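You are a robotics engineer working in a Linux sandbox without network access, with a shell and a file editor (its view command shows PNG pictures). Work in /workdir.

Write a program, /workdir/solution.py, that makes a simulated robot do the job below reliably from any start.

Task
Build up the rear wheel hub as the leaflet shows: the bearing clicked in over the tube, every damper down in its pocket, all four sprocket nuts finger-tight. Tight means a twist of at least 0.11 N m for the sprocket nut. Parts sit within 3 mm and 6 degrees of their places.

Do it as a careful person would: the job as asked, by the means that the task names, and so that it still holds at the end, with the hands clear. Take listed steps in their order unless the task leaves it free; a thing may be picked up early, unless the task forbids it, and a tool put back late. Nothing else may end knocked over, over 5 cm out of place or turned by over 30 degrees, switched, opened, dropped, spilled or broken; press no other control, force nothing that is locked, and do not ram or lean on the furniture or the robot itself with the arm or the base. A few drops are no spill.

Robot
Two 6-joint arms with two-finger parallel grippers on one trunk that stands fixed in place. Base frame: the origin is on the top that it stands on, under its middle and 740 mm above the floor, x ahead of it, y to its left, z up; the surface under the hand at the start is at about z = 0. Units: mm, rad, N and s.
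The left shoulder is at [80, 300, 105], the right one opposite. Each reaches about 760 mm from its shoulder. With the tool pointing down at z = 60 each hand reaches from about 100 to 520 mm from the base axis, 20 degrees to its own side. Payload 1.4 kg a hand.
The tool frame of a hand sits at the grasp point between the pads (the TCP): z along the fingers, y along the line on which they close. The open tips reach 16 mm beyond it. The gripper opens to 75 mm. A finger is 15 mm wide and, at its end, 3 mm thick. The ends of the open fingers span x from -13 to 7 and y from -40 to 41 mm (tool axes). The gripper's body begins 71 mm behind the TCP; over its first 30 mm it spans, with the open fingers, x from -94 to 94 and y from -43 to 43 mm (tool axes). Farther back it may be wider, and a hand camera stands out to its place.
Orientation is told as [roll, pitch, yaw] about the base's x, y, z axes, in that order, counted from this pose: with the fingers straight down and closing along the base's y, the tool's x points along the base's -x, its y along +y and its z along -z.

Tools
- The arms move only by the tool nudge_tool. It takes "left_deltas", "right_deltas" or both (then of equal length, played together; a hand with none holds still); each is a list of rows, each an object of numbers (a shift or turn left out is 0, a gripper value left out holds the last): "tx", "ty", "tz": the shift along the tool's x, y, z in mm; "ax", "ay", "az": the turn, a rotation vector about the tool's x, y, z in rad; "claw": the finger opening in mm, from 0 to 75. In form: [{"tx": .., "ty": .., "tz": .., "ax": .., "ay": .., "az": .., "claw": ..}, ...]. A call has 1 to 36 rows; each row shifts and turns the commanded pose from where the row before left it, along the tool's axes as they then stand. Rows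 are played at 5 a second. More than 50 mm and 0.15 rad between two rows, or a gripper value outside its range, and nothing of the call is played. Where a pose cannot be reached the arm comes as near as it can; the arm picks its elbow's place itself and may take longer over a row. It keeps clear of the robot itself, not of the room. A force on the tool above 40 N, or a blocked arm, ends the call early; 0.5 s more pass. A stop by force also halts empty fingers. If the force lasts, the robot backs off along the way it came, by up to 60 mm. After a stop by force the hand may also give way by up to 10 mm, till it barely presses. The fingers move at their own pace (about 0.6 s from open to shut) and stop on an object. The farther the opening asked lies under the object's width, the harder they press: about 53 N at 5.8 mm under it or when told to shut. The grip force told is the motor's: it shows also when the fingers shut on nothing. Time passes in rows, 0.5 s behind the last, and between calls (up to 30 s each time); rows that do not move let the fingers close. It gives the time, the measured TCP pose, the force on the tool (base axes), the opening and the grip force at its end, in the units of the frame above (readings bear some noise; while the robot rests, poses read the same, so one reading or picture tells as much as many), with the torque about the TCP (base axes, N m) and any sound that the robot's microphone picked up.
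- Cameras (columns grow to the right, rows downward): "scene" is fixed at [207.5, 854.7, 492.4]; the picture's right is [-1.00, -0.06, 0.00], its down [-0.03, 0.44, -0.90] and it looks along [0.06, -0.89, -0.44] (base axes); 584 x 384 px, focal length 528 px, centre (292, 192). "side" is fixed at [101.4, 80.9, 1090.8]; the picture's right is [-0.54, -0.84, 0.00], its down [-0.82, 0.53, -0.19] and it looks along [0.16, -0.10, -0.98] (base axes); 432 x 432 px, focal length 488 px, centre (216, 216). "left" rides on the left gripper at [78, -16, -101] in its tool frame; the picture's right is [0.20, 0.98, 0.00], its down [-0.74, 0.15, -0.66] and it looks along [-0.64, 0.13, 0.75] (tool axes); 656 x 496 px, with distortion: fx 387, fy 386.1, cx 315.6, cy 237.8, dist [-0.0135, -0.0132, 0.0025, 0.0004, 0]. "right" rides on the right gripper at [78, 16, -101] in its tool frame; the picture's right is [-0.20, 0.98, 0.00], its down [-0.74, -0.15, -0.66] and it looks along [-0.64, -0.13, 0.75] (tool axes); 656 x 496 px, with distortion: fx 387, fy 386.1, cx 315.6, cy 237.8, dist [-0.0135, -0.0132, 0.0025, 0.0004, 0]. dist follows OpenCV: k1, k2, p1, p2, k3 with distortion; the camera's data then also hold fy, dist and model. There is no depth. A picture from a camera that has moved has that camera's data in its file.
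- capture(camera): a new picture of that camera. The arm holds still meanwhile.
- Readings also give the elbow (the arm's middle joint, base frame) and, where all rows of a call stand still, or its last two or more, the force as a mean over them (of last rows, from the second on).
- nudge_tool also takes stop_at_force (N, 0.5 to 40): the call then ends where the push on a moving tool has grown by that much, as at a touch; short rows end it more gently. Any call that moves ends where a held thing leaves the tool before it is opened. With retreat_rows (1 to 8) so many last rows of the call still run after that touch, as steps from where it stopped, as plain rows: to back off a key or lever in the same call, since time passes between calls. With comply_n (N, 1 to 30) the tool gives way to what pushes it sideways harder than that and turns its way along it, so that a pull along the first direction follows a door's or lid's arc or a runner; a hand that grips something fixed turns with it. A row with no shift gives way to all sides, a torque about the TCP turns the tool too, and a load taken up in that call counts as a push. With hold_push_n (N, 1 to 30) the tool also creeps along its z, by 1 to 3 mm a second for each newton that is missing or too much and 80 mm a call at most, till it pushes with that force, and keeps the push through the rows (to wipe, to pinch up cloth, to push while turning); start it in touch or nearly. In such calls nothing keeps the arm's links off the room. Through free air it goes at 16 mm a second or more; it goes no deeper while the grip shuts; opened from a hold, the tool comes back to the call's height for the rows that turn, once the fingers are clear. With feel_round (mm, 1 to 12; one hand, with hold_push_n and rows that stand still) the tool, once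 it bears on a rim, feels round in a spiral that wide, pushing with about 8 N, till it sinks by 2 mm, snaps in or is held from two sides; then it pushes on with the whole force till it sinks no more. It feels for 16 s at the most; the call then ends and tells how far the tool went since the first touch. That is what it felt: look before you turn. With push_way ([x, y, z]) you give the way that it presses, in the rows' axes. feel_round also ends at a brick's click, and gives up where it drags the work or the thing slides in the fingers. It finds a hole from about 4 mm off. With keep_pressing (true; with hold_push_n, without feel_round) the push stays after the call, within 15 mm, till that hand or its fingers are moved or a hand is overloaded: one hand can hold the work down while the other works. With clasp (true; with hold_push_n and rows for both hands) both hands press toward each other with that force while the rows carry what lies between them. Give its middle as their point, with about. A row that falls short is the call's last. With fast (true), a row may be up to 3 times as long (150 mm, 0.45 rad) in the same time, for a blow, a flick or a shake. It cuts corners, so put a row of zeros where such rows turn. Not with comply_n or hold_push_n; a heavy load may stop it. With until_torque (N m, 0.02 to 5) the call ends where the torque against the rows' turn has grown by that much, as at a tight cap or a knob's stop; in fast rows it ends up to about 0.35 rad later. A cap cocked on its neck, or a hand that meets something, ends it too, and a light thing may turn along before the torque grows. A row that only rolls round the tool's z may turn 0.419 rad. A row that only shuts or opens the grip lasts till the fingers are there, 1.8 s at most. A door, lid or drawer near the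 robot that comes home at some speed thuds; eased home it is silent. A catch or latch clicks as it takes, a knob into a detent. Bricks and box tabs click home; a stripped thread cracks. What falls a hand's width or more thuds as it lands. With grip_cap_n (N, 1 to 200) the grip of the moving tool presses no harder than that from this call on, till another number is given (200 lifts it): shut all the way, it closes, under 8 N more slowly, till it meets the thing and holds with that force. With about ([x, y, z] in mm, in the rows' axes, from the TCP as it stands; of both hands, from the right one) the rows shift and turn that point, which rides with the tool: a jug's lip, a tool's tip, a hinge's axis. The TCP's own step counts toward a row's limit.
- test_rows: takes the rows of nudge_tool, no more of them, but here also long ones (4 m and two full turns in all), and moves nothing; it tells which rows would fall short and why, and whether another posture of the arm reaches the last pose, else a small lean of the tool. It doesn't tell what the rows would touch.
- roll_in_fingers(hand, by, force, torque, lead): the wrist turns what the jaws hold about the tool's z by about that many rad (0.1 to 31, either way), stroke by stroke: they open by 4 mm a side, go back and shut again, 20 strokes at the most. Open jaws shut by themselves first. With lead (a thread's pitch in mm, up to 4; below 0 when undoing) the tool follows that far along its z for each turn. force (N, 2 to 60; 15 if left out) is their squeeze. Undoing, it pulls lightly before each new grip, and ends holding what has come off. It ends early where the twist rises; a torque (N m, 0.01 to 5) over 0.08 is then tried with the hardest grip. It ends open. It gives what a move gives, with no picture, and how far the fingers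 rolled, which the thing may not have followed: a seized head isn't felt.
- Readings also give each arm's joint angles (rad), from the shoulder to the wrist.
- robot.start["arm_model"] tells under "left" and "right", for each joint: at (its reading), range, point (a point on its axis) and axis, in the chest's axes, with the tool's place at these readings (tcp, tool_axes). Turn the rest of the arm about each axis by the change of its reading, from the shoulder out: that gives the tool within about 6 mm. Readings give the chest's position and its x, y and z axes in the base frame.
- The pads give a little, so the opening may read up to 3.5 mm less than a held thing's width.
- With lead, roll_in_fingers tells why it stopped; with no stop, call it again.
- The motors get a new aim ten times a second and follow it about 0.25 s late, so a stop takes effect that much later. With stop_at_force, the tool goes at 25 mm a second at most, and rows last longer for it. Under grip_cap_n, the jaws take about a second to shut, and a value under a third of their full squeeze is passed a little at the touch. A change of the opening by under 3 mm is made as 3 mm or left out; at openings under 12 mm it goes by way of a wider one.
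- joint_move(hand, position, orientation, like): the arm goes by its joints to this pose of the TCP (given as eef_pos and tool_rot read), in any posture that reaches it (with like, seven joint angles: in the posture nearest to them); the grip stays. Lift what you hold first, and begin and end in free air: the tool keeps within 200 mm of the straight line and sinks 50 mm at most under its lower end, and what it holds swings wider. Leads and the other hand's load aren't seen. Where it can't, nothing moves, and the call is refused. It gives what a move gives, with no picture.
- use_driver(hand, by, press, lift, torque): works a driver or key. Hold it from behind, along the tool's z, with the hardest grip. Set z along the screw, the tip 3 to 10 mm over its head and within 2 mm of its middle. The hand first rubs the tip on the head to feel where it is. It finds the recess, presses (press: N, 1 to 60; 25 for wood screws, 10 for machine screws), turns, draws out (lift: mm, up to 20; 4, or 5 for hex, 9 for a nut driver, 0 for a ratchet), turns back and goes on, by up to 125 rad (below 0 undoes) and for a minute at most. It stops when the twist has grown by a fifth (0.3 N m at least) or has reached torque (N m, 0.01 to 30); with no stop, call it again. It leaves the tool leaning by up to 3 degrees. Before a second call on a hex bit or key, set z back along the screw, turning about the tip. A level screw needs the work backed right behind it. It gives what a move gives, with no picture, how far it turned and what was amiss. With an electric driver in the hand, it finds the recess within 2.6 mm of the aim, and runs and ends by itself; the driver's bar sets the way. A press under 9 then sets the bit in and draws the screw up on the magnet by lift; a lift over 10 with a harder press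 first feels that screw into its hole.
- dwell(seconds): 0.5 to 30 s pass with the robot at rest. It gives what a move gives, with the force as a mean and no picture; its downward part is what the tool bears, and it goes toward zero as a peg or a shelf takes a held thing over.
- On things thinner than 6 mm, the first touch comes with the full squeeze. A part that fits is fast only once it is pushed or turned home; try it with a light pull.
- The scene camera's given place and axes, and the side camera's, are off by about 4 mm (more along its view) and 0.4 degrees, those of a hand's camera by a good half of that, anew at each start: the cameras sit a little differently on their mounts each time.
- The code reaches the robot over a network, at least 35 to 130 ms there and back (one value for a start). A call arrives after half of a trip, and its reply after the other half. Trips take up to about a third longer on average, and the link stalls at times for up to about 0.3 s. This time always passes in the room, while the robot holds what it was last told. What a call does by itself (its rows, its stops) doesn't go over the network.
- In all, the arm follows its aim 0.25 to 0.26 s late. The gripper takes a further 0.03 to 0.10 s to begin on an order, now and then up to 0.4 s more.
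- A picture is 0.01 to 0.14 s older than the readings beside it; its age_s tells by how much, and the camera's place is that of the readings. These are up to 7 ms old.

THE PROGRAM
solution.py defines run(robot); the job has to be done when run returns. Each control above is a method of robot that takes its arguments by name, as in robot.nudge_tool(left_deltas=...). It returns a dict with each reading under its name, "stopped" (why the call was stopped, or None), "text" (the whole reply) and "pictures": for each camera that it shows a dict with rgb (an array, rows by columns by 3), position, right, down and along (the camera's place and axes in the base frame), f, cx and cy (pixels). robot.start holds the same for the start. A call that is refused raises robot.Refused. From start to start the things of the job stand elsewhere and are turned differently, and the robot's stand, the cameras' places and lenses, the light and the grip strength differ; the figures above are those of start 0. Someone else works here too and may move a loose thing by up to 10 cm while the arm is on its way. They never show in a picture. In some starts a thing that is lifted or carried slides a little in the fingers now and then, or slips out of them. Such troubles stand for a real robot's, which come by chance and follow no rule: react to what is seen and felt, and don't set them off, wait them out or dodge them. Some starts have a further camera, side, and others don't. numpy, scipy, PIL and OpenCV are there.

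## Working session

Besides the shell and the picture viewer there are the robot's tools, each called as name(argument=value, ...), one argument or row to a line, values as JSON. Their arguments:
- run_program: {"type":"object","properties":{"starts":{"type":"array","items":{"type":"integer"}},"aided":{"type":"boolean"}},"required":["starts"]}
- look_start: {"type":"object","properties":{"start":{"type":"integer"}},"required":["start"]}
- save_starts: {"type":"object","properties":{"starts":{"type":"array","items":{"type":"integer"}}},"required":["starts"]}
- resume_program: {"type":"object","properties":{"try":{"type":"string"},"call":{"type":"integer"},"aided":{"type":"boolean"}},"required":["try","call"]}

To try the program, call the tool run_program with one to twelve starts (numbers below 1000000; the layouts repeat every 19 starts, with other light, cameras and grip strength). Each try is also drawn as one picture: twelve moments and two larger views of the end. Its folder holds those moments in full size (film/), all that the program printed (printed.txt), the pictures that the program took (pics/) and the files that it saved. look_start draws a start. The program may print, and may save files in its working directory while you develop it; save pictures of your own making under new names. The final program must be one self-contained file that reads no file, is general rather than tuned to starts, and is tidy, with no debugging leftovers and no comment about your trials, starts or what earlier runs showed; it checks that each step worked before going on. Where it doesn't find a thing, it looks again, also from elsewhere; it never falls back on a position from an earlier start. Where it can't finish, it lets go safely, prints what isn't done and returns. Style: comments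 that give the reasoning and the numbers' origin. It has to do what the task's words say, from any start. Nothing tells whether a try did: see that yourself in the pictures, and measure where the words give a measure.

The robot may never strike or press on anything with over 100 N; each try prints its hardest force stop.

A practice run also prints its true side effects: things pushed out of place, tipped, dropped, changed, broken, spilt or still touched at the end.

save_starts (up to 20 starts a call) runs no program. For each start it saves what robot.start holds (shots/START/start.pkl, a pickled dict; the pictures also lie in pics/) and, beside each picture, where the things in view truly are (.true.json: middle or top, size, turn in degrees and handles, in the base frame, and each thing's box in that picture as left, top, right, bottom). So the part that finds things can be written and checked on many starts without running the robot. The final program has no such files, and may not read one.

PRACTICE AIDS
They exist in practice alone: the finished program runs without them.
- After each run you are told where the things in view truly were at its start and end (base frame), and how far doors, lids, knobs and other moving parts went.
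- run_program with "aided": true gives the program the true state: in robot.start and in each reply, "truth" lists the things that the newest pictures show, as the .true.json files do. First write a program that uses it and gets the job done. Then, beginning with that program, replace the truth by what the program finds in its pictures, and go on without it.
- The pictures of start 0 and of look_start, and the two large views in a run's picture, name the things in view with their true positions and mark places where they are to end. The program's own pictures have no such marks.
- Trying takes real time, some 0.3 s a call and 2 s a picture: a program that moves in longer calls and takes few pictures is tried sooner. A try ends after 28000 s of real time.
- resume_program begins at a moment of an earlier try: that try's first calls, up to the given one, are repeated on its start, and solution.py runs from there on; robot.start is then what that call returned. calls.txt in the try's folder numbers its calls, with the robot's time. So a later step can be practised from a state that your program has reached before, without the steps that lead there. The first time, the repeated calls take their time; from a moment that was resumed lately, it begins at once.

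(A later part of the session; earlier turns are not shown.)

```bash
cd /workdir && cat src/50_landmarks.py src/55_parts.py
```

```text
# ---------------------------------------------------------------- the big things, and calibration by them

CELL = 2.0
MAP_X, MAP_Y = np.arange(0, 700, CELL), np.arange(-640, 640, CELL)
FEET = {HUB: MAT_TOP, CARRIER: BOARD_TOP, SPROCKET: 26.0}  # the sprocket waits on pegs


def map_points(z):
    x, y = np.meshgrid(MAP_X, MAP_Y, indexing="ij")
    return np.stack([x, y, np.full_like(x, z)], -1)


def from_above(view, z):
    """The picture laid out on a level: (colours, which cells it shows)."""
    points = map_points(z)
    shown = view.shows(points[::4, ::4], 3.0).astype(np.uint8)
    shown = cv2.erode(cv2.resize(shown, points.shape[1::-1], interpolation=cv2.INTER_NEAREST), np.ones((5, 5)))
    return view.sample(view.tone, view.pixels(points)), shown > 0


def peaks_of(image, apart, above):
    """The local maxima's (row, column), the highest first."""
    found = np.argwhere((image >= cv2.dilate(image, np.ones((apart, apart)))) & (image > above))
    return found[np.argsort(-image[tuple(found.T)])]


def levelled(pose, z):
    return shift(pose[0, 3], pose[1, 3], z) @ turn(Z, yaw_of(pose))


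def find_fingers(arm, pictures):
    """Where the open fingers truly stand, in the camera's frame. It may sit 10 mm off along its view."""
    shape, views, fits = finger_shape(), [View(picture, arm.mount) for picture in pictures], []
    for view in views:
        for depth in (0, -6, 6, -12, 12):
            start = slid(shape, shift(*depth * arm.mount[:3, 2]), view, 24, 1.5, level=False)[1]
            fits.append(Fit(shape, start, views, [0.004] * 3 + [4] * 3, (5, 3, 2, 2), np.eye(4)))
        best = max(fits, key=lambda fit: fit.share)
        # A true fit finds some 80 % of the outline, one that has the wrong edge of a finger about half.
        if best.share > 0.72:
            break
    note("fingers", best.share)
    return inverse(arm.mount) @ best.pose


def round_centres(view, z):
    """Pixels that many edges point at from 59 or 23 mm away, as the rims and bosses of the big things do."""
    colours, shown = from_above(view, z)
    slopes = np.stack([cv2.Sobel(colours.sum(2), -1, *order) / 24 for order in ((0, 1), (1, 0))], -1)
    strength = np.linalg.norm(slopes, axis=2) * shown
    cells = np.argwhere(strength > 0.015)
    ways, weights = unit(slopes[tuple(cells.T)]), np.minimum(strength[tuple(cells.T)], 0.04)
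    votes = np.zeros(shown.shape, np.float32)
    for radius, worth in ((59, 1.0), (-59, 1.0), (23, 2.0), (-23, 2.0)):
        at = np.clip(np.rint(cells + ways * radius / CELL).astype(int), 0, np.array(shown.shape) - 1)
        np.add.at(votes, tuple(at.T), worth * weights)
    votes = cv2.GaussianBlur(votes, (0, 0), 1.5) - cv2.GaussianBlur(votes, (0, 0), 6)
    points = [map_points(z)[tuple(cell)] for cell in peaks_of(votes, 25, 0.06)]
    return [view.pixels(point) for point in points if 120 < point[0] < 520][:3]


def fit_big(kind, view, pixel, levels, lift):
    """The best fit of a big thing whose top's middle shows at this pixel, and whose foot is within lift of a level."""
    guesses = []
    for level in levels:
        middle = view.on_level(pixel, level + 0.9 * kind.height)[0]
        stand = slid(kind.shape, shift(middle[0], middle[1], level), view, 14, 2)[1]
        guesses.append(max((slid(kind.shape, stand @ turn(Z, yaw), view, 4, 2) for yaw in np.arange(0, 90, 7.5) * DEG),
                           key=lambda guess: guess[0]))
    fits = [Fit(kind.shape, pose, [view], [0.06, 0.06, 0.1, 20, 20, lift], (6, 5, 4, 3, 2, 2)) for _, pose in guesses]
    return max(fits, key=lambda fit: fit.count)


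def convincing(fit):
    return fit.share > 0.55 and fit.count > 0.32 * len(fit.shape.edges)


def landmarks_in(view):
    """The big things in a view whose camera may still be some 20 mm from where it is thought to be."""
    for pixel in round_centres(view, 55):
        for kind, foot in FEET.items():
            fit = fit_big(kind, view, pixel, (foot - 16, foot, foot + 16), 20)
            if convincing(fit):
                yield kind, fit
                break


def big_thing_in(view, kind, levels):
    """A big thing that was moved or has fallen, and rests on one of these levels; or None."""
    fits = [fit_big(kind, view, pixel, [level], 5) for level in levels for pixel in round_centres(view, level + 0.8 * kind.height)]
    best = max(filter(convincing, fits), key=lambda fit: fit.count, default=None)
    return best and Thing(kind, best.pose, tilt_of(best.pose) < 2.5 * DEG)


def best_rectangle(votes, depth, width):
    """Where a rectangle that lies about square to the base covers the most votes: (their mean, its pose)."""
    tried = []
    for yaw in np.arange(-12, 12.1, 0.5):
        turning = cv2.getRotationMatrix2D((len(MAP_Y) / 2, len(MAP_X) / 2), -yaw, 1)
        turned = cv2.warpAffine(votes.astype(np.float32), turning, votes.shape[::-1])
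        _, best, _, cell = cv2.minMaxLoc(cv2.blur(turned, (int(width / CELL), int(depth / CELL)), borderType=cv2.BORDER_CONSTANT))
        column, row = cv2.invertAffineTransform(turning) @ [*cell, 1]
        tried.append((best, MAP_X[0] + row * CELL, MAP_Y[0] + column * CELL, yaw))
    best, x, y, yaw = max(tried)
    return best, shift(x, y) @ turn(Z, yaw * DEG)


def find_board(views):
    """The board is where the picture is redder than green; the table is the other way round."""
    maps = [from_above(view, BOARD_TOP) for view in views]
    wood = sum(shown * np.clip(40 * (colours[..., 0] - colours[..., 1]), -1, 1) for colours, shown in maps)
    share, pose = best_rectangle(np.clip(wood, -1, 1), *2 * BOARD_HALF)
    return Thing(BOARD, pose) if share > 0.25 else None


def beyond_board(board, points):
    """How far points lie outside the board's edges; below zero they are over it."""
    return (np.abs(apply(inverse(board.pose), points)[..., :2]) - BOARD_HALF).max(-1)


def find_leaflet(views, board):
    """Paper holds more blue than wood and table do. The leaflet's foot is where a strip of it begins.

    If it doesn't show, all that lies 30 mm and more behind the board is kept clear of in its stead.
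    """
    local, paper = apply(inverse(board.pose), map_points(0)), np.zeros((len(MAP_X), len(MAP_Y)))
    for view in views:
        colours, shown = from_above(view, 0)
        wood = colours[shown & (beyond_board(board, map_points(0)) < -10), 2]
        if len(wood) > 300:
            paper += shown * np.clip(8 * (colours[..., 2] / np.median(wood) - 1.1), -1, 1)
    paper = np.clip(paper, -1, 1)
    share, pose = best_rectangle((paper - np.roll(paper, 7, 0)) / 2 * (local[..., 0] > BOARD_HALF[0]), 7 * CELL, 2 * LEAFLET_HALF)
    poses = [pose @ shift(-7 * CELL)] if share > 0.3 else board.pose @ shift(BOARD_HALF[0] + 30, [-LEAFLET_HALF, LEAFLET_HALF])
    return [Thing(LEAFLET, pose) for pose in poses]


def sight(calibration, views, landmarks, reach, blur=1.0):
    """Adds the sightings of landmarks that are known to within reach pixels."""
    for view in views:
        for landmark in landmarks:
            view.behind([other for other in landmarks if other is not landmark and other.kind is not BOARD])
            shape, pose = landmark.kind.shape, landmark.pose
            if reach > 4 and landmark.kind is not BOARD:
                pose = slid(shape, pose, view, reach, 1.5)[1]
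            rounds = (reach, 0.6 * reach, 3, 2, 2) if landmark.kind is BOARD else (4, 3, 2, 2)
            fit = Fit(shape, pose, [view], [0.02] * 3 + [10] * 3, rounds)
            if fit.share > 0.5 and fit.count > (12 if landmark.kind is BOARD else 30):
                calibration.add(view, landmark, fit, blur)


def calibrate(calibration, views):
    """Finds the board and the big things, and the arms' errors along with them. Returns them by kind."""
    sightings = [(kind, fit, view) for view in views for kind, fit in landmarks_in(view.behind([]))]
    landmarks = {}
    for kind, fit, view in sorted(sightings, key=lambda sighting: -sighting[1].count):
        landmark = landmarks.setdefault(kind, Thing(kind, levelled(fit.pose, FEET[kind])))
        fit.pose = aligned(kind, fit.pose, landmark.pose)
        calibration.add(view, landmark, fit, 3.0)
    note("first sightings", [(kind.name, view.arm.name[0], round(fit.share, 2)) for kind, fit, view in sightings])
    if not landmarks:
        return landmarks
    calibration.solve()
    board = find_board([view.behind([]) for view in views])
    if board:
        landmarks[BOARD] = board
    for reach, blur in ((20, 3.0), (8, 1.5), (3, 1.0)):
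        calibration.sightings.clear()
        sight(calibration, views, list(landmarks.values()), reach, blur)
        misfits = calibration.solve()
        note("sightings", len(misfits), "misfit", np.median(misfits).round(1), misfits.max().round(1))
    return landmarks


def aligned(kind, pose, known):
    """The pose, turned by the kind's symmetry to lie nearest to a known one."""
    offset = yaw_of(inverse(known) @ pose)
    return pose @ turn(Z, wrap(offset, 2 * np.pi / kind.folds) - offset)
# ---------------------------------------------------------------- finding the small parts

# How each kind can rest on a flat top: (turn from upright, yaws that look different in degrees).
ALL_ROUND, HALF_ROUND = range(0, 360, 15), range(0, 180, 15)
ON_SIDE, ON_HEAD = turn(Y, 90 * DEG), turn(X, np.pi)
NUT_ON_SIDE = turn(Y, 100 * DEG)  # on its flange and its upper edge, rolled any way
RESTS = {
    TUBE: [(np.eye(4), [0]), (ON_SIDE, HALF_ROUND)],
    COLLAR: [(np.eye(4), [0]), (ON_SIDE, HALF_ROUND)],
    BEARING: [(np.eye(4), [0]), (ON_SIDE, HALF_ROUND)],
    NUT: [(np.eye(4), [0, 15, 30, 45]), (ON_HEAD, [0, 30])]
    + [(NUT_ON_SIDE @ turn(Z, roll * DEG), ALL_ROUND) for roll in (0, 20, 40)],
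    DAMPER: [(np.eye(4), ALL_ROUND), (ON_HEAD, ALL_ROUND), (ON_SIDE, ALL_ROUND), (inverse(ON_SIDE), ALL_ROUND)],
}
LEAST_EDGE = {TUBE: 10, COLLAR: 12, BEARING: 20, NUT: 5, DAMPER: 18}  # mm; about a third of what a clear view gives


def set_on(kind, attitude, x, y, level):
    """The pose of a thing turned so, with its middle over (x, y) and its lowest point on the level."""
    middle = apply(attitude, kind.middle)
    return shift(x - middle[0], y - middle[1], level - apply(attitude, kind.points)[:, 2].min()) @ attitude


def over_board(board, point):
    """How far the point lies inside the board's nearest edge, and the way out over that edge."""
    local = apply(inverse(board.pose), point)[:2]
    axis = np.argmin(BOARD_HALF - np.abs(local))
    return (BOARD_HALF - np.abs(local))[axis], board.pose[:3, axis] * np.sign(local[axis])


def on_levels(kind, pose, view, board):
    """Where on its line of sight a thing that lies flat can rest: on the board, or on the table beside it."""
    ray, lowest = apply(pose, kind.middle) - place(view.pose), apply(pose, kind.points)[:, 2].min()
    above, beside = (shift(*ray * (level - lowest) / ray[2]) @ pose for level in (BOARD_TOP, 0.0))
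    # Where the board's edge runs is known to 3 mm, and the guess may be turned a little.
    borne, clear = beyond_board(board, apply(above, kind.middle)) < 3, beyond_board(board, apply(beside, kind.points)).min() > -6
    return [there for there, can in ((above, borne), (beside, clear)) if can]


def guesses_at(kind, view, pixel, board, rare):
    """The poses that a thing may have whose middle shows at this pixel: (pose, whether it rests flat)."""
    inside, outward = over_board(board, view.on_level(pixel, 15)[0])
    rests = RESTS[kind][:1] if kind in (BEARING, DAMPER) and not rare else RESTS[kind]
    guesses = [(turn(Z, yaw * DEG) @ rest, BOARD_TOP * (inside > 0), True) for rest, yaws in rests for yaw in yaws]
    if kind in (BEARING, DAMPER) and -32 < inside < 6:
        leans = [turn(np.cross(Z, outward), lean * DEG) for lean in (18, 34, 50)]
        guesses += [(lean @ turn(Z, yaw * DEG), 0.0, False) for lean in leans for yaw in RESTS[kind][0][1]]
    for attitude, level, flat in guesses:
        height = apply(set_on(kind, attitude, 0, 0, level), kind.middle)[2]
        yield set_on(kind, attitude, *view.on_level(pixel, height)[0, :2], level), flat


def evidence(shape, pose, view):
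    """How much edge a pose explains: pixels of it that show, less pixels that are missing. Also the mean contrast."""
    edges = carried(pose, view.edges_of(shape, pose))
    edges = edges[~view.on_seams(edges)]
    if len(edges) < 8:
        return 0.0, 0.0
    pixels, normals, polar = view.trace(edges)
    slope = view.contrast(pixels[:, None] + normals[:, None] * np.array([-2.0, 0.0, 2.0])[:, None], normals, polar)
    # A soft slope, as of a shadow or a stain, is no edge.
    sharp = np.maximum(slope[:, 1] - 0.8 * np.minimum(slope[:, 0], slope[:, 2]), 0)
    shown = sharp / (sharp + 1.2 * view.faint)
    apart = np.linalg.norm(pixels[:, None] - pixels, axis=2)
    lengths = 8 / np.maximum(1 - apart / 8, 0).sum(1)
    score = float(lengths @ (shown - edges[:, 9]))
    return score, score / lengths.sum() + PLAIN


def tones_of(kind, pose, view):
    """The colours on a thing, and those around it."""
    eye = apply(inverse(pose), place(view.pose))
    across = unit(np.cross(kind.middle - eye, [0.3, 0.2, 1]))
    steps = np.linspace(-1, 1, 15) * (kind.radius + 9)
    grid = kind.middle + steps[:, None, None] * across + steps[:, None] * unit(np.cross(across, kind.middle - eye))
    grid = grid.reshape(-1, 3)
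    colours = view.sample(view.tone, view.pixels(apply(pose, grid))[None])[0]
    shown = view.shows(apply(pose, grid))
    on, near = (covers(kind.bulk, eye, grid, grown, True) for grown in (-1.0, 4.0))
    return colours[on & shown], colours[~near & shown]


def looks_like(kind, pose, view):
    on, around = tones_of(kind, pose, view)
    if len(on) < 4 or len(around) < 10:
        return False
    brightness = on.mean(1) / np.percentile(around.mean(1), 60)
    orange = (on[:, 0] > 1.2 * on[:, 1]) & (on[:, 1] > 1.15 * on[:, 2])
    if kind.shape.dark:
        return np.percentile(brightness, 75) < 0.92 and orange.mean() < 0.05
    return orange.mean() > 0.08 if kind is BEARING else orange.mean() < 0.05 and np.percentile(brightness, 90) > 0.7


def likeliest(shape, guesses, view, spread, expected=None):
    """The fit that explains the most edge, of those that start from these poses. It also gets that score and contrast."""
    fits = [Fit(shape, guess, [view], spread, (4, 3, 2, 2), prior) for guess, prior in zip(guesses, expected or guesses)]
    for fit in fits:
        fit.score, fit.contrast = evidence(shape, fit.pose, view)
    return max(fits, key=lambda fit: fit.score)


def propped(kind, pose, board):
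    """A part that leans has its foot on the table and its underside on the board's edge, which is known to 1.5 mm.

    Returns the function that tells a pose's misfits in that, or None if the part is nowhere near such a pose.
    """
    rim = apply(board.pose, BOARD_RIM)
    rim = rim[np.argsort(np.linalg.norm(rim - apply(pose, kind.middle), axis=1))[:60]]

    def misfits(pose):
        local = apply(inverse(pose), rim)
        return np.array([apply(pose, kind.points)[:, 2].min() / 0.7, min(solid.distance(local).min() for solid in kind.bulk) / 1.5])

    return misfits if np.abs(misfits(pose)).max() < 25 else None


class Sighting(Thing):
    """A guess, fitted to some views and weighed. The first view is the one in which it was spotted."""

    def __init__(self, kind, pose, flat, views, board):
        spread, ties = ([0.01, 0.01, 0.2, 10, 10, 0.7], None) if flat else ([0.2, 0.2, 0.2, 10, 10, 8], propped(kind, pose, board))
        roll = np.r_[0.3 * (kind is NUT) * pose[:3, 2], 0, 0, 0]
        spread = np.diag(np.square(spread)) + np.outer(roll, roll)
        super().__init__(kind, Fit(kind.shape, pose, views, spread, (4, 3, 2, 2), ties=ties).pose, flat)
        self.witnesses = len(views)
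        # The calibration leaves the views up to a millimetre at odds.
        poses = [Fit(kind.shape, self.pose, [view], [0.005] * 3 + [0.5] * 3, (2,)).pose if views[1:] else self.pose for view in views]
        scores, contrasts = zip(*(evidence(kind.shape, pose, view) for pose, view in zip(poses, views)))
        self.score, self.contrast = np.mean(scores), np.mean([contrast for contrast in contrasts if contrast] or [0])
        # The score counts pixels; as millimetres of edge it can be held against the part's size.
        scale = np.mean([view.scale(self.middle) for view in views])
        self.sure = self.contrast > 0.55 and self.score > LEAST_EDGE[kind] * scale and looks_like(kind, self.pose, views[0])


def clear_views(views, point, radius):
    """The views that show all around a point, the nearest and steepest first."""
    ring = np.vstack([point + ring_points(radius, 0, 8), point])
    clear = [view for view in views if view.shows(ring).all()]
    return sorted(clear, key=lambda view: np.linalg.norm(place(view.pose) - point) ** 2 / (view.pose[2, 3] - point[2]))


def polished(guesses, views, board):
    """The best sighting from these and from small turns of them, which get a fit out of a false hold; or None."""
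    sightings = []
    for part in guesses:
        kind, coarse, outward = part.kind, [view.coarse(part) for view in views], over_board(board, part.middle)[1]
        yaws = [yaw * Z for yaw in (-8, 8) if kind is DAMPER or abs(part.pose[2, 2]) < 0.5]
        rolls = [roll * part.pose[:3, 2] for roll in (-20, 20) if kind is NUT]
        leans = [lean * np.cross(Z, outward) for lean in (-16, -8, 8, 16) if not part.flat]
        for turning in [0 * Z] + yaws + rolls + leans:
            pose = about(part.middle, turn(turning * DEG)) @ part.pose
            pose = slid(kind.shape, pose, coarse[0], max(5, round(5 * coarse[0].scale(part.middle))))[1]
            for there in on_levels(kind, pose, views[0], board) if part.flat else [pose]:
                sightings.append(Sighting(kind, Sighting(kind, there, part.flat, coarse, board).pose, part.flat, views, board))
    return max(sightings, key=lambda one: one.score, default=None)


def sightings_at(view, point, kinds, board, rare):
    """The likeliest few of all that may lie near the line of sight to a point."""
    sightings = []
    for kind in kinds:
        coarse = view.coarse(Thing(kind, shift(*point - kind.middle)))
        reach = {DAMPER: 22, TUBE: 18, BEARING: 12}.get(kind, 8) * coarse.scale(point)
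        slides = []
        for pose, flat in guesses_at(kind, coarse, coarse.pixels(point), board, rare):
            pose = slid(kind.shape, pose, coarse, reach, max(1.5, reach / 12))[1]
            for there in on_levels(kind, pose, coarse, board) if flat else [pose]:
                there = slid(kind.shape, there, coarse, 2, 1)[1]
                slides.append((evidence(kind.shape, there, coarse)[0], there, flat))
        slides.sort(key=lambda slide: -slide[0])
        sightings += [Sighting(kind, pose, flat, [coarse], board) for _, pose, flat in slides[:6]]
    return sorted((one for one in sightings if looks_like(one.kind, one.pose, view)), key=lambda one: -one.score)[:5]


def overlap(thing, other):
    points = [np.vstack([apply(one.pose, one.kind.points), one.middle]) for one in (thing, other)]
    return any(solid.distance(apply(inverse(one.pose), inner)).min() < -2.0
               for one, inner in zip((other, thing), points) for solid in one.kind.bulk)


def part_at(view, point, kinds, board, others, known, rare):
    """The likeliest part near the line of sight to a point, or None. Other views have their say where they show the place."""

    def guesses_in(view, point):
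        return [one for one in sightings_at(view, point, kinds, board, rare)
                if not any(overlap(one, thing) for thing in known if thing.kind not in (BOARD, MAT))]

    guesses = guesses_in(view, point)
    if not guesses or guesses[0].contrast < 0.45:
        return None
    views = [view] + clear_views([other for other in others if other is not view], guesses[0].middle, 14)[:2]
    sightings = [Sighting(one.kind, one.pose, one.flat, views, board) for one in guesses]
    for again in views[:0:-1]:
        best = max(sightings, key=lambda one: one.score)
        if not 0.45 < best.contrast < 0.7:
            break
        sightings += [Sighting(one.kind, one.pose, one.flat, views, board) for one in guesses_in(again, best.middle)]
    best = max(sightings, key=lambda one: one.score)
    if 0.48 < best.contrast < 0.7:
        best = max(best, polished([best], views, board) or best, key=lambda one: one.score)
    note("   at", point, len(views), len(sightings), best.kind.name, int(tilt_of(best.pose) / DEG), best.middle.round(), int(best.score), round(best.contrast, 2), best.sure)
    return best if best.sure else None


def odd_spots(view, board, mat):
    """Where the picture stands out from the board, the mat or the table: (how much, point, how much darker)."""
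    colours, shown = from_above(view, BOARD_TOP)
    points, logs = map_points(BOARD_TOP), np.log(np.maximum(colours, 0.1))
    parts = np.stack([logs.mean(2), 3 * (logs[..., 0] - logs[..., 1]), 3 * (logs[..., 1] - logs[..., 2])], -1).astype(np.float32)
    off_board = beyond_board(board, points)
    off_mat = np.abs(apply(inverse(mat.pose), points)[..., :2]).max(-1) - MAT_HALF
    odd = np.zeros_like(parts)
    for ground in ((off_board < -1.5) & (off_mat > 3), off_mat < -3, (off_board > 1.5) & (off_board < 170)):
        weight = ground & shown
        if weight.sum() > 200:
            usual = np.median(parts[weight], axis=0)
            plain = (weight & (np.linalg.norm(parts - usual, axis=2) < 0.3)).astype(np.float32)[..., None]
            smooth = cv2.blur(parts * plain, (31, 31)) + 0.02 * usual
            odd[weight] = (parts - smooth / (cv2.blur(plain, (31, 31))[..., None] + 0.02))[weight]
    size = cv2.GaussianBlur(np.linalg.norm(odd, axis=2), (0, 0), 2.0)
    darkness = cv2.GaussianBlur(-odd[..., 0], (0, 0), 2.0)
    # No part fills two fifths of a square of 100 mm; cloth and the table's edge do.
    crowded = cv2.blur((size > 0.2).astype(np.float32), (51, 51)) > 0.4 * cv2.blur(shown.astype(np.float32), (51, 51))
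    return [(size[cell], points[cell], darkness[cell]) for cell in map(tuple, peaks_of(size, 9, 0.2)) if not crowded[cell]]


def find_parts(fresh, views, board, mat, known, missing, rare=False):
    """Tries the odd spots of the fresh views, the plainest first, until a part for each of the missing kinds is found.

    A faint sighting may be a shadow or a corner of something else, so it counts only after all the clear ones.
    """
    missing, found, faint, spots, tried = list(missing), [], [], [], []

    def accept(part):
        if part.kind in missing and not any(overlap(part, other) for other in found):
            found.append(part)
            missing.remove(part.kind)

    for view in fresh:
        for size, point, darkness in odd_spots(view.behind(known), board, mat):
            room = view.shows(point + ring_points(28, 0, 8)).mean()
            spots.append((min(size, 0.6) * room ** 2 / np.linalg.norm(place(view.pose) - point), view, point, darkness))
    for _, view, point, darkness in sorted(spots, key=lambda spot: -spot[0]):
        kinds = [kind for kind in RESTS if kind in missing and (darkness > 0.2 or not kind.shape.dark)]
        if not kinds or sum(np.linalg.norm(point - other) < 18 for other in tried) > 1:
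            continue
        foot = view.on_level(view.pixels(point), BOARD_TOP if beyond_board(board, point) < 0 else 4.0)
        if view.behind(known + found + [part for part in faint if part.witnesses > 2]).shows(foot, 3.0)[0]:
            tried.append(point)
            part = part_at(view, point, kinds, board, [other.behind(known + found) for other in views], known + found, rare)
            if part and part.contrast > 0.66 and part.score * part.witnesses > 36:
                accept(part)
            elif part:
                faint.append(part)
    for part in sorted(faint, key=lambda part: -(part.contrast - 0.5) * np.sqrt(part.witnesses * part.score)):
        accept(part)
    return found
```

```bash
cd /workdir && cat src/30_things.py; cat dev/record.py; cat lg.sh; cat lib.py | head -120
```

```text
# ---------------------------------------------------------------- the hand's form
# In the tool frame, measured in pictures of the fingers. Each finger is a fin: its front edge (on the
# camera's side) is straight, its back slants away toward -x.

TIP = 16.0
OPEN = 75.0
FINGER_FRONT = 7.0
FINGER_Z = np.array([16.0, 11.0, 0.0, -15.0, -30.0, -45.0, -55.0, -62.0])
FINGER_BACK = np.array([-6.0, -9.8, -18.8, -29.3, -40.2, -62.0, -88.0, -94.0])
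FINGER_THICK = np.array([2.7, 3.2, 5.1, 8.8, 15.0, 21.4, 26.0, 28.0])


def finger_slice(z, spacing=1e3):
    """Points on the inner and outer face of the +y finger, shut."""
    back, thick = (np.interp(-z, -FINGER_Z, values) for values in (FINGER_BACK, FINGER_THICK))
    xs = np.linspace(back, FINGER_FRONT, int((FINGER_FRONT - back) / spacing) + 2)
    return [[x, y, z] for x in xs for y in (0, thick)]


def both_fingers(points, opening):
    points = np.add(points, [0, opening / 2, 0])
    return [points, points * [1, -1, 1]]


def finger_solids(opening):
    pieces = [sum((finger_slice(z) for z in levels), []) for levels in (FINGER_Z[:3], FINGER_Z[2:5], FINGER_Z[4:])]
    return [Solid(points) for piece in pieces for points in both_fingers(piece, opening)]


FINGER_POINTS = sum((finger_slice(z, 5 + (TIP - z) / 5) for z in (16, 12, 7, 1, -6, -15, -25, -36, -47, -60)), [])


def hand_points(side, opening):
    """Points on the fingers, the gripper's body and the camera, for telling how near they come to things."""
    # They lie so close that the standing tube can't pass between them.
    grid = [[x, y, z] for x in np.linspace(-94, 5, 7) for y in np.linspace(-43, 43, 7) for z in (-66, -83, -101)]
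    body = [[x, y, z] for x, y, z in grid if x == -94 or abs(y) == 43 or z == -66 and x < -40]
    camera = [[x, y - 16 * side, z] for x, z in ((62, -108), (86, -86), (106, -110), (84, -132)) for y in (-19, 19)]
    return np.vstack(both_fingers(FINGER_POINTS, opening) + [body, camera, [[40, 0, -112]]])


def finger_shape():
    """The outline of the open fingers as their own camera sees it."""
    edges = []
    for way in (-1, 1):
        back = [[x, way * OPEN / 2, z] for x, z in ((-10.7, 9.8), (-19.75, -1.2), (-30.1, -16.2), (-41.05, -31.2))]
        front = [[6.55, way * (OPEN / 2 + y), z]
                 for y, z in ((2.96, 10.8), (4.76, 0.8), (6.84, -11.2), (13.81, -28.2), (21.41, -46.2))]
        edges += [line(a, b, 8, (-1, 0, 1)) for a, b in zip(back, back[1:])]
        edges += [line(a, b, 8, (0, way, 0)) for a, b in zip(front, front[1:])]
        edges.append(line([5.5, way * (OPEN / 2 + 0.6), TIP], [5.5, way * (OPEN / 2 + 1.4), TIP], 4, Z))
    return Shape(edges)


# ---------------------------------------------------------------- the things
# Sizes in mm, measured in hand camera pictures. Each origin lies in the middle of the underside, but a
# damper's lies on the hub's axis, with its pocket along x.

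BOARD_TOP, MAT_TOP = 12.0, 14.0
BOARD_HALF = np.array([135.0, 370.0])
HUB_HEIGHT, BOSS_TOP, SEAT_FLOOR, POCKET_FLOOR = 70.0, 66.0, 56.3, 48.0
CARRIER_DISC, CARRIER_BOSS, STUD_TOP, STUD_CIRCLE = 23.15, 35.0, 41.35, 45.0
SPROCKET_TOP = CARRIER_DISC + 6.0
LEAFLET_HALF, MAT_HALF = 210.0, 85.0
STUDS = ring_points(STUD_CIRCLE, 0, 4, 45 * DEG)


class Kind:
    """A kind of thing.

    bulk:  the room that it takes.
    folds: how often it looks the same in a full turn about its z (0: it is round).
    screen: what of it hides other things, if not all its bulk.
    seams: the ends of its long straight edges, which a part's outline could be mistaken for.
    """

    def __init__(self, name, shape, bulk, folds=0, screen=None, seams=()):
        self.name, self.shape, self.bulk, self.folds, self.screen = name, shape, bulk, folds, screen or bulk
        self.seams = np.reshape(seams, (-1, 2, 3))
        self.points = np.vstack([solid.corners for solid in bulk])
        self.middle = (self.points.min(0) + self.points.max(0)) / 2
        self.height, self.radius = self.points[:, 2].max(), np.linalg.norm(self.points - self.middle, axis=1).max()


def slab_kind(name, half, bottom, top):
    lower, upper = ([[x * half[0], y * half[1], z] for x, y in ((1, 1), (-1, 1), (-1, -1), (1, -1))] for z in (bottom, top))
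    seams = [[corners[k - 1], corners[k]] for corners in (lower, upper) for k in range(4)]
    return Kind(name, Shape([outline(upper, 12)]), [Slab(lower + upper)], 2, seams=seams)


def hub_kind():
    rib = np.vstack([line([26, y, 68.7], [55, y, 68.7], 7) for y in (-1.6, 1.6)])
    edges = [circle(62.0, HUB_HEIGHT, 64), circle(57.1, HUB_HEIGHT, 64), circle(22.74, BOSS_TOP, 32),
             circle(18.87, BOSS_TOP, 28), circle(9.9, SEAT_FLOOR, 14), circle(72.3, 47.2, 40), fourfold(rib, 45 * DEG)]
    walls = [Ring(57.1, 62, 0, HUB_HEIGHT), Ring(18.87, 22.74, 0, BOSS_TOP)]
    floors = [Ring(9.9, 19, 0, SEAT_FLOOR), Ring(19, 72.3, 0, POCKET_FLOOR)]
    ribs = [Solid(apply(turn(Z, (45 + 90 * k) * DEG), block([22, -1.6, POCKET_FLOOR], [58, 1.6, 68.7]).corners)) for k in range(4)]
    return Kind("hub", Shape(edges, walls), walls + floors + ribs, 4)


def carrier_kind():
    studs = [drum(4, CARRIER_DISC, STUD_TOP, 8, at) for at in STUDS]
    boss = Ring(11.4, 24.5, CARRIER_DISC, CARRIER_BOSS)
    edges = [circle(59.3, CARRIER_DISC, 64), circle(23.46, CARRIER_BOSS, 32), circle(17.74, CARRIER_BOSS + 0.2, 32, 1),
             circle(11.4, CARRIER_BOSS + 0.2, 12)] + [circle(2.95, STUD_TOP, 8, centre=at) for at in STUDS]
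    bulk = [Ring(0, 60, 0, CARRIER_DISC), boss] + studs
    return Kind("carrier", Shape(edges, bulk[1:]), bulk, 4, [Ring(0, 60, 17, CARRIER_DISC)] + bulk[1:])


def sprocket_kind():
    holes = [(0, 0, 25.25)] + [(x, y, 11.7) for x, y, _ in ring_points(48.1, 0, 4)] + [(x, y, 4.25) for x, y, _ in STUDS]
    edges = [circle(radius, 6, int(4 + 1.44 * radius), centre=(x, y)) for x, y, radius in holes]
    return Kind("sprocket", Shape(edges), [Ring(25.25, 74.5, 0, 6)], 4, [Plate(74.5, 6, holes)])


def wheel_kind(carrier, sprocket):
    """The carrier with the sprocket on it, which hides its rim."""
    raised = shift(z=CARRIER_DISC)
    holes = carried(raised, sprocket.shape.edges)
    holes = holes[np.abs(np.linalg.norm(holes[:, :2], axis=1) - STUD_CIRCLE) + np.abs(np.abs(holes[:, 0]) - np.abs(holes[:, 1])) > 12]
    edges = [holes, carrier.shape.edges[carrier.shape.edges[:, 2] > CARRIER_DISC]]
    return Kind("wheel", Shape(edges, carrier.shape.solids), carrier.bulk + [Ring(25.25, 74.5, CARRIER_DISC, SPROCKET_TOP)], 4)


def sleeve_solid(radius, chamfer, height):
    levels = ((radius - 0.6 * chamfer, 0), (radius, chamfer), (radius, height - chamfer), (radius - 0.6 * chamfer, height))
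    return Solid(np.vstack([ring_points(r, z, 32) for r, z in levels]))


def tube_kind():
    edges = [circle(r, z, count, brighter) for z in (0, 44) for r, count, brighter in ((9.05, 28, 0), (6.05, 22, 1))]
    return Kind("tube", Shape(edges, [sleeve_solid(9.3, 0.5, 44)], flank=(9.35, 1, 43)), [drum(9.5, 0, 44, 12)])


def collar_kind():
    edges = [circle(r, z, 32) for r, z in ((10.36, 0), (10.85, 0.85), (10.85, 23.15), (10.36, 24))]
    bores = [circle(6.15, z, 20, 1) for z in (0, 24)]
    shape = Shape(edges, [sleeve_solid(10.85, 0.85, 24)], flank=(10.85, 1, 23), dark=True, inner=bores)
    return Kind("collar", shape, [drum(11, 0, 24, 12)])


def bearing_kind():
    rings = ((18.4, 40, 0), (15.52, 36, 0), (9.17, 24, 0), (6.12, 20, 1))
    edges = [circle(r, z, count, brighter) for z in (0, 12) for r, count, brighter in rings]
    return Kind("bearing", Shape(edges, [drum(18.4, 0, 12, 32)]), [drum(18.5, 0, 12, 16)])


def nut_kind():
    top, foot = ring_points(7.37, 12.8, 6), ring_points(7.37, 1.2, 6)
    edges = [outline(list(top), 1.9), circle(4.15, 12.8, 20, 1), circle(4.15, 0, 20, 1), circle(8.5, 1.2, 24), circle(8.5, 0, 24)]
    solids = [Solid(np.vstack([top, foot])), drum(8.5, 0, 1.2, 16)]
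    return Kind("nut", Shape(edges + [line(a, b, 4) for a, b in zip(top, foot)], solids), solids, 6)


def damper_kind():
    """Two rubber blocks, chamfered above and below, and a thin web between their undersides."""

    def level(corners, radius, z):
        inner, end, outer, slot = corners
        arc = np.linspace(np.arctan2(outer[1], outer[0]), np.arctan2(slot[1], slot[0]), 5)
        return np.array([[*inner, z], [*end, z]] + [[radius * np.cos(a), radius * np.sin(a), z] for a in arc])

    wide = ((23.1, 6.0), (20.76, 16.2), (41.5, 37.0), (55.3, 6.0))
    narrow = ((25.0, 7.6), (23.1, 16.6), (41.4, 35.0), (53.6, 7.6))
    levels = np.array([level(narrow, 54.2, 0), level(wide, 55.6, 3.8), level(wide, 55.6, 16.85), level(narrow, 54.2, 20)])
    edges, inner, solids = [], [], []
    for corners in (levels, levels * [1, -1, 1]):
        rims = [[line(a, b, n) for a, b, n in zip(ring, np.roll(ring, -1, 0), (4, 10, 3, 3, 3, 3, 10))] for ring in corners]
        edges += sum(rims, []) + [line(corners[k, i], corners[k + 1, i], n) for i in (0, 1, 2, 6) for k, n in enumerate((2, 5, 2))]
        inner += rims[3] + [dim(edge) for edge in rims[2] + [line(corners[1, i], corners[2, i], 5) for i in (0, 1, 2, 6)]]
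        solids.append(Solid(corners.reshape(-1, 3)))
    edges += [line([x, -5, z], [x, 5, z], 5) for x in (27.45, 49.4) for z in (0, 2.45)]
    solids.append(block([27.45, -8, 0], [49.4, 8, 2.45]))
    return Kind("damper", Shape(edges, solids, dark=True, inner=inner), solids, 1)


BOARD, MAT = slab_kind("board", BOARD_HALF, 0, BOARD_TOP), slab_kind("mat", (MAT_HALF, MAT_HALF), BOARD_TOP, MAT_TOP)
BOARD_RIM = outline(BOARD.seams[4:, 0], 1.5)[:, :3]
HUB, CARRIER, SPROCKET = hub_kind(), carrier_kind(), sprocket_kind()
WHEEL = wheel_kind(CARRIER, SPROCKET)
TUBE, COLLAR, BEARING, NUT, DAMPER = tube_kind(), collar_kind(), bearing_kind(), nut_kind(), damper_kind()
LEAFLET = Kind("leaflet", None, [Solid([[x, y, z] for x, z in ((0, 0), (193, 265), (193, 0)) for y in (-LEAFLET_HALF, LEAFLET_HALF)])],
               seams=[[[0.73 * z, y, z] for y in (-LEAFLET_HALF, LEAFLET_HALF)] for z in (-2, 3, 8)])
BARS = Kind("bars", None, [block([-67, y - 7, 0], [67, y + 7, 12]) for y in (-35, 35)])  # that the sprocket waits on
# In the board's frame: the wall on the right and a rag on the left, each with 15 mm to spare.
SURROUNDINGS = Kind("surroundings", None, [block([-400, -800, 0], [400, -705, 800]), block([-130, 450, 0], [220, 800, 90])])
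# The robot's post and the feet of its arms, with 10 mm to spare: the calibration may shift the frame by that much.
STAND = Kind("stand", None, [drum(60, 0, 75), drum(40, 0, 700, 12)] + [drum(58, 0, 150, 12, (60, y)) for y in (-300, 300)]
             + [block([10, y - 112, 0], [110, y + 112, 8]) for y in (-300, 300)])


class Thing:
    """flat: whether it rests on a level, and doesn't lean. level: the height of its origin when it was last set down."""

    def __init__(self, kind, pose, flat=True):
        self.kind, self.pose, self.flat, self.level = kind, pose, flat, pose[2, 3]

    @property
    def middle(self):
        return apply(self.pose, self.kind.middle)


# ---- development only: records every call and reply
import pickle as _pickle, sys as _sys, time as _time, traceback as _traceback, io as _io, os as _os
_run = run
class _Recorder:
    def __init__(s, robot):
        s.robot, s.Refused, s.start = robot, robot.Refused, robot.start
        s.file = open('calls.pkl', 'wb'); s.n = 0; s.t0, s.troubles = _time.time(), 0; s.dump('start', {}, robot.start)
    def dump(s, name, kw, r):
        if isinstance(r, dict) and r.get('pictures'):
            r = dict(r, pictures={k: dict(p, rgb=cv2.imencode('.png', p['rgb'])[1]) for k, p in r['pictures'].items() if k in ('left', 'right')})
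        _pickle.dump((name, kw, r), s.file); s.file.flush()
    def __getattr__(s, name):
        def call(**kw):
            if _time.time() - s.t0 > 5400 or s.n > 1150 or s.troubles > 7: raise RuntimeError('watchdog')
            s.n += 1
            try: r = getattr(s.robot, name)(**kw)
            except s.Refused as e:
                s.dump(name, kw, 'REFUSED ' + str(e)); raise
            s.dump(name, kw, r)
            extra = [l for l in r['text'].split('\n') if l and not l.startswith(('left_', 'right_', 'chest', 'time_s', 'every row', 'left joints', 'right joints', 'stops so far'))]
            if extra and name not in ('capture',): note('    >', name, ' / '.join(extra)[:400])
            return r
        return call
class _P(_pickle.Pickler):
    def persistent_id(s, o):
        if isinstance(o, Kind): return ('kind', o.name)
        if isinstance(o, Seat): return ('seat', [k.name for k, v in SEATS.items() if v is o][0])
        if type(o).__name__ in ('_Recorder', 'Replay'): return ('robot', 0)
        if isinstance(o, type) and globals().get(o.__name__) is o and o.__module__ == Kind.__module__: return ('class', o.__name__)
        if isinstance(o, HandView):
            return ('view', o.arm.name, o.joints, o.finger_solids, dict(o.picture, rgb=cv2.imencode('.png', o.picture['rgb'])[1].tobytes()), id(o))
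def _save(job, name):
    with open(name + '.ck', 'wb') as f: _P(f).dump((_rec.n, job.__dict__))
    note('checkpoint', name)
def _load(path, robot, cls):
    views = {}
    class U(_pickle.Unpickler):
        def persistent_load(s, p):
            if p[0] == 'kind': return globals()[p[1].upper()]
            if p[0] == 'robot': return robot
            if p[0] == 'seat': return SEATS[globals()[p[1].upper()]]
            if p[0] == 'class': return globals()[p[1]]
            if p[5] not in views:
                v = HandView.__new__(HandView); pic = dict(p[4], rgb=cv2.imdecode(np.frombuffer(p[4]['rgb'], np.uint8), 1))
                View.__init__(v, pic, None); v.arm, v.joints, v.finger_solids, v.picture = p[1], p[2], p[3], pic; views[p[5]] = v
            return views[p[5]]
    n, d = U(open(path, 'rb')).load(); job = cls.__new__(cls); job.__dict__.update(d)
    if robot is not None: robot.n = n
    for v in views.values(): v.arm = [a for a in job.arms if a.name == v.arm][0]; v.behind([])
    return job
_shots = {}
def _view(view, *things):
    sc = 2; key = _rec.n
    im = _shots.get(key)
    if im is None: _shots.clear(); im = _shots[key] = cv2.resize(view.rgb[:, :, ::-1], None, fx=sc, fy=sc, interpolation=cv2.INTER_CUBIC)
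    for thing in things:
        E = carried(thing.pose, view.edges_of(thing.kind.shape, thing.pose))
        for u in (view.pixels(E[:, :3]) + .5) * sc - .5 if len(E) else []:
            cv2.circle(im, (int(u[0] * 16), int(u[1] * 16)), 14, (0, 0, 255) if thing.kind in RESTS else (0, 255, 0), -1, cv2.LINE_AA, 4)
    cv2.imwrite('o%04d.jpg' % key, im[:780][::-1, ::-1], [cv2.IMWRITE_JPEG_QUALITY, 80])
def run(robot):
    global note, _rec
    _rec = rec = _Recorder(robot); log = open('log.txt', 'w'); t0 = _time.time()
    np.set_printoptions(suppress=True, linewidth=250, precision=2, legacy='1.25')
    def note(*a):
        if str(a[0]) == 'view': return _view(*a[1:])
        if str(a[0]) == 'TROUBLE': rec.troubles += 1
        if str(a[0]) == 'save': rec.troubles = 0; return _save(*a[1:])
        print('[%d %ds]' % (rec.n, _time.time() - t0), *[round(x, 2) if isinstance(x, float) else x for x in a], file=log, flush=True)
    try: _run(rec)
    except Exception:
        note(_traceback.format_exc()); print(_traceback.format_exc()[-120:])
    note('end')
#!/bin/bash
# lg.sh RUN from to [exclude-regex]: log lines by call number
awk -v a=$2 -v b=$3 '{n=substr($1,2)+0} n>=a && n<=b' /workdir/runs/$1/log.txt | grep -v "nudge_tool stops so far: [0-9]*, the hardest at [0-9]* N$" | grep -v "${4:-XXXX}" | sed 's/  */ /g' | cut -c1-${W:-190}
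# dev: loads all src parts into this namespace
import glob,pickle,json,time
for _f in sorted(glob.glob('/workdir/src/[1-9]*.py')): exec(compile(open(_f).read(),_f,'exec'))
np.set_printoptions(suppress=True,linewidth=200,precision=2)
from mont import mont
def tool_of(p,R):
    T=shift(*p); T[:3,:3]=R; return T
def dots(v,edges,sc=2,col=(0,255,0),im=None,gm=1):
    if im is None: im=cv2.resize((255*(v.rgb[:,:,::-1]/255)**gm).astype(np.uint8),None,fx=sc,fy=sc,interpolation=cv2.INTER_CUBIC)
    if len(edges):
      for u in (v.pixels(edges[:,:3])+.5)*sc-.5:
        if abs(u).max()<5000: cv2.circle(im,(int(round(u[0]*16)),int(round(u[1]*16))),12,col,-1,cv2.LINE_AA,4)
    return im
def overlay(v,shape,pose,sc=2,col=(0,255,0),im=None,gm=1): return dots(v,carried(pose,v.edges_of(shape,pose)),sc,col,im,gm)
def around(v,im,p,sc,half):
    u=(v.pixels(np.array(p,float))*sc).astype(int); h=int(half*sc); b=cv2.copyMakeBorder(im,3000,3000,3000,3000,0) if (u<h).any() or u[0]+h>im.shape[1] or u[1]+h>im.shape[0] else None
    if b is not None: u=np.clip(u,-2000,3000)+3000; im=b
    return im[u[1]-h:u[1]+h,u[0]-h:u[0]+h].copy()
def shape_ba(make,g0,items,spread,reaches,gsd):
    """items: list of [views, pose, expected]; refines shared shape parameters g and poses"""
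    g=np.array(g0,float); P6=np.diag(np.array(spread,float)**-2.)
    for reach in reaches:
        H=np.diag(np.array(gsd,float)**-2.); b=H@(g-g0); keep=[]; shares=[]
        for it in items:
            views,pose,exp=it[:3]; A=P6.copy(); bx=P6@difference(pose,exp); B=np.zeros((6,len(g)))
            for v in views:
                full=make(g,v); eye=apply(inverse(pose),place(v.pose)); E=v.edges_of(full,pose)
                if len(E)<3: continue
                d=np.linalg.norm(E[:,None,:3]-full.edges[None,:,:3],axis=2) if len(full.inner)==0 else np.linalg.norm(E[:,None,:3]-np.vstack([full.edges,full.inner])[None,:,:3],axis=2)
                idx=d.argmin(1); ok=d.min(1)<1e-6; E=E[ok]; idx=idx[ok]
                px,n,found=v.match(carried(pose,E),reach); f=Fit.__new__(Fit); f.pose=pose
                e,J=f.linearised(v,E[found,:3],px[found],n[found]); w=1/(1+(e/max(.5,reach/4))**2); shares.append(np.exp(-e**2).sum()/len(E))
                Jg=[]
                for j in range(len(g)):
                    s2=make(g+np.eye(len(g))[j]*.01,v); Jg.append((f.linearised(v,np.vstack([s2.edges,s2.inner])[idx][found,:3],px[found],n[found])[0]-e)/.01)
                Jg=np.array(Jg).T; A+=J.T@(J*w[:,None]); bx+=J.T@(w*e); B+=J.T@(Jg*w[:,None]); H+=Jg.T@(Jg*w[:,None]); b+=Jg.T@(w*e)
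            Ai=np.linalg.inv(A); H-=B.T@Ai@B; b-=B.T@Ai@bx; keep.append((Ai,B,bx))
        dg=-np.linalg.solve(H,b); g=g+dg
        for it,(Ai,B,bx) in zip(items,keep): it[1]=moved(it[1],-Ai@(bx+B@dg))
    print('share',np.mean(shares).round(2),np.min(shares).round(2),g)
    return g
def load_calls(folder):
    out=[]; f=open(f'/workdir/runs/{folder}/calls.pkl','rb')
    while True:
        try: n,kw,r=pickle.load(f)
        except EOFError: return out
        if isinstance(r,dict) and r.get('pictures'):
            for p in r['pictures'].values(): p['rgb']=cv2.imdecode(p['rgb'],1)
        out.append((n,kw,r))
class EndOfReplay(BaseException): pass
class Replay:
    """plays back a recorded run; strict=False ignores differing arguments"""
    class Refused(Exception): pass
    def __init__(s,folder,strict=False):
        s.calls=load_calls(folder); s.start=s.calls[0][2]; s.n=0; s.strict=strict
    def __getattr__(s,name):
        def call(**kw):
            if s.n+1>=len(s.calls) or s.calls[s.n+1][0]!=name: raise EndOfReplay(s.n)
            s.n+=1; r=s.calls[s.n][2]
            if isinstance(r,str): raise s.Refused(r)
            return r
        return call
def survey_views(folder):
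    R=Replay(folder); arms={k:Arm(R,k) for k in ('left','right')}; views=[]; truth={}
    for n,kw,r in R.calls:
        for t in (r.get('truth') or []) if isinstance(r,dict) else []: truth[(t['name'],tuple(t['centre']))]=t
        if n=='capture':
            a=arms[kw['camera']]; R.calls[R.n+1:R.n+1]=[]; p=r['pictures'][a.name]
            a.joints=backward(a.side,camera_pose(p)@inverse(a.mount)); views.append(HandView(a,p))
    return R,list(arms.values()),views,list(truth.values())
def note(*a): print(*a)
NAMES={'black rubber damper':'damper','sprocket nut':'nut','long distance tube':'tube','sprocket carrier':'carrier','gold sprocket':'sprocket','short black axle collar':'collar','orange wheel bearing':'bearing','rear wheel hub':'hub','hub parts board':'board'}
def calibrated(s):
    R,arms,views,truth=survey_views(f'007_start{s}')
    A,P=pickle.load(open(f'/workdir/runs/007_start{s}/cal.pkl','rb'))
    for a,(e,f) in zip(arms,A): a.errors,a.fingers=e,f
    L={k:Thing(k,P[k.name]) for k in (BOARD,HUB,CARRIER,SPROCKET)}
    b=[t for t in truth if 'board' in t['name']][0]['centre']; W=L[BOARD].pose@shift(-b[0],-b[1],0)
    T=[(NAMES[t['name']],apply(W,t['centre']),t) for t in truth if NAMES.get(t['name']) in ('damper','nut','tube','collar','bearing')]
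    for v in views: v.behind([L[HUB],L[CARRIER],L[SPROCKET]])
    return arms,views,L,T,W
def bench_for(s):
    """room with the parts found in a recorded survey (cached)"""
    import os
    arms,views,L,T,W=calibrated(s); board=L[BOARD]; room=Room()
    room.things+=[board,L[HUB],L[CARRIER],L[SPROCKET],find_leaflet(views,board)]
    f=f'/workdir/runs/007_start{s}/parts.pkl'
    if not os.path.exists(f):
        F=find_parts(views,views,board,L[HUB].pose,room.besides(board),[TUBE,BEARING,COLLAR]+[DAMPER,NUT]*4)
        pickle.dump([(p.kind.name,p.pose) for p in F],open(f,'wb'))
    K={k.name:k for k in RESTS}; parts=[Thing(K[n],p) for n,p in pickle.load(open(f,'rb'))]
    room.things+=parts; room.board,room.base,room.assembly=board,L[HUB],[L[HUB]]
    room.things.append(Thing(BARS,shift(*place(L[SPROCKET].pose)[:2],BOARD_TOP)))
    return arms,room,L,parts
_note=note
exec(open('/workdir/dev/record.py').read())
def ck(path,cls=None): return _load('/workdir/runs/'+path+'.ck',None,cls or Job)
def recorded(folder,want=lambda d:True):
    """(record, View) for the views that collect.py stored"""
    C=load_calls(folder); D=pickle.load(open(f'/workdir/runs/{folder}/views.pkl','rb')); K={k.name:k for k in (*RESTS,HUB,CARRIER,SPROCKET,WHEEL,BOARD,BARS,LEAFLET,STAND)}
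    for d in D:
        if want(d):
            v=View(C[d['n']][2]['pictures'][d['arm']],d['cam'],[(finger_solids(d['opening']),d['tool'])]); v.tool=d['tool']; d['K']=K[d['kind']]; d['things']=[Thing(K[n],p) for n,p in d['others']]
            yield d,v
```

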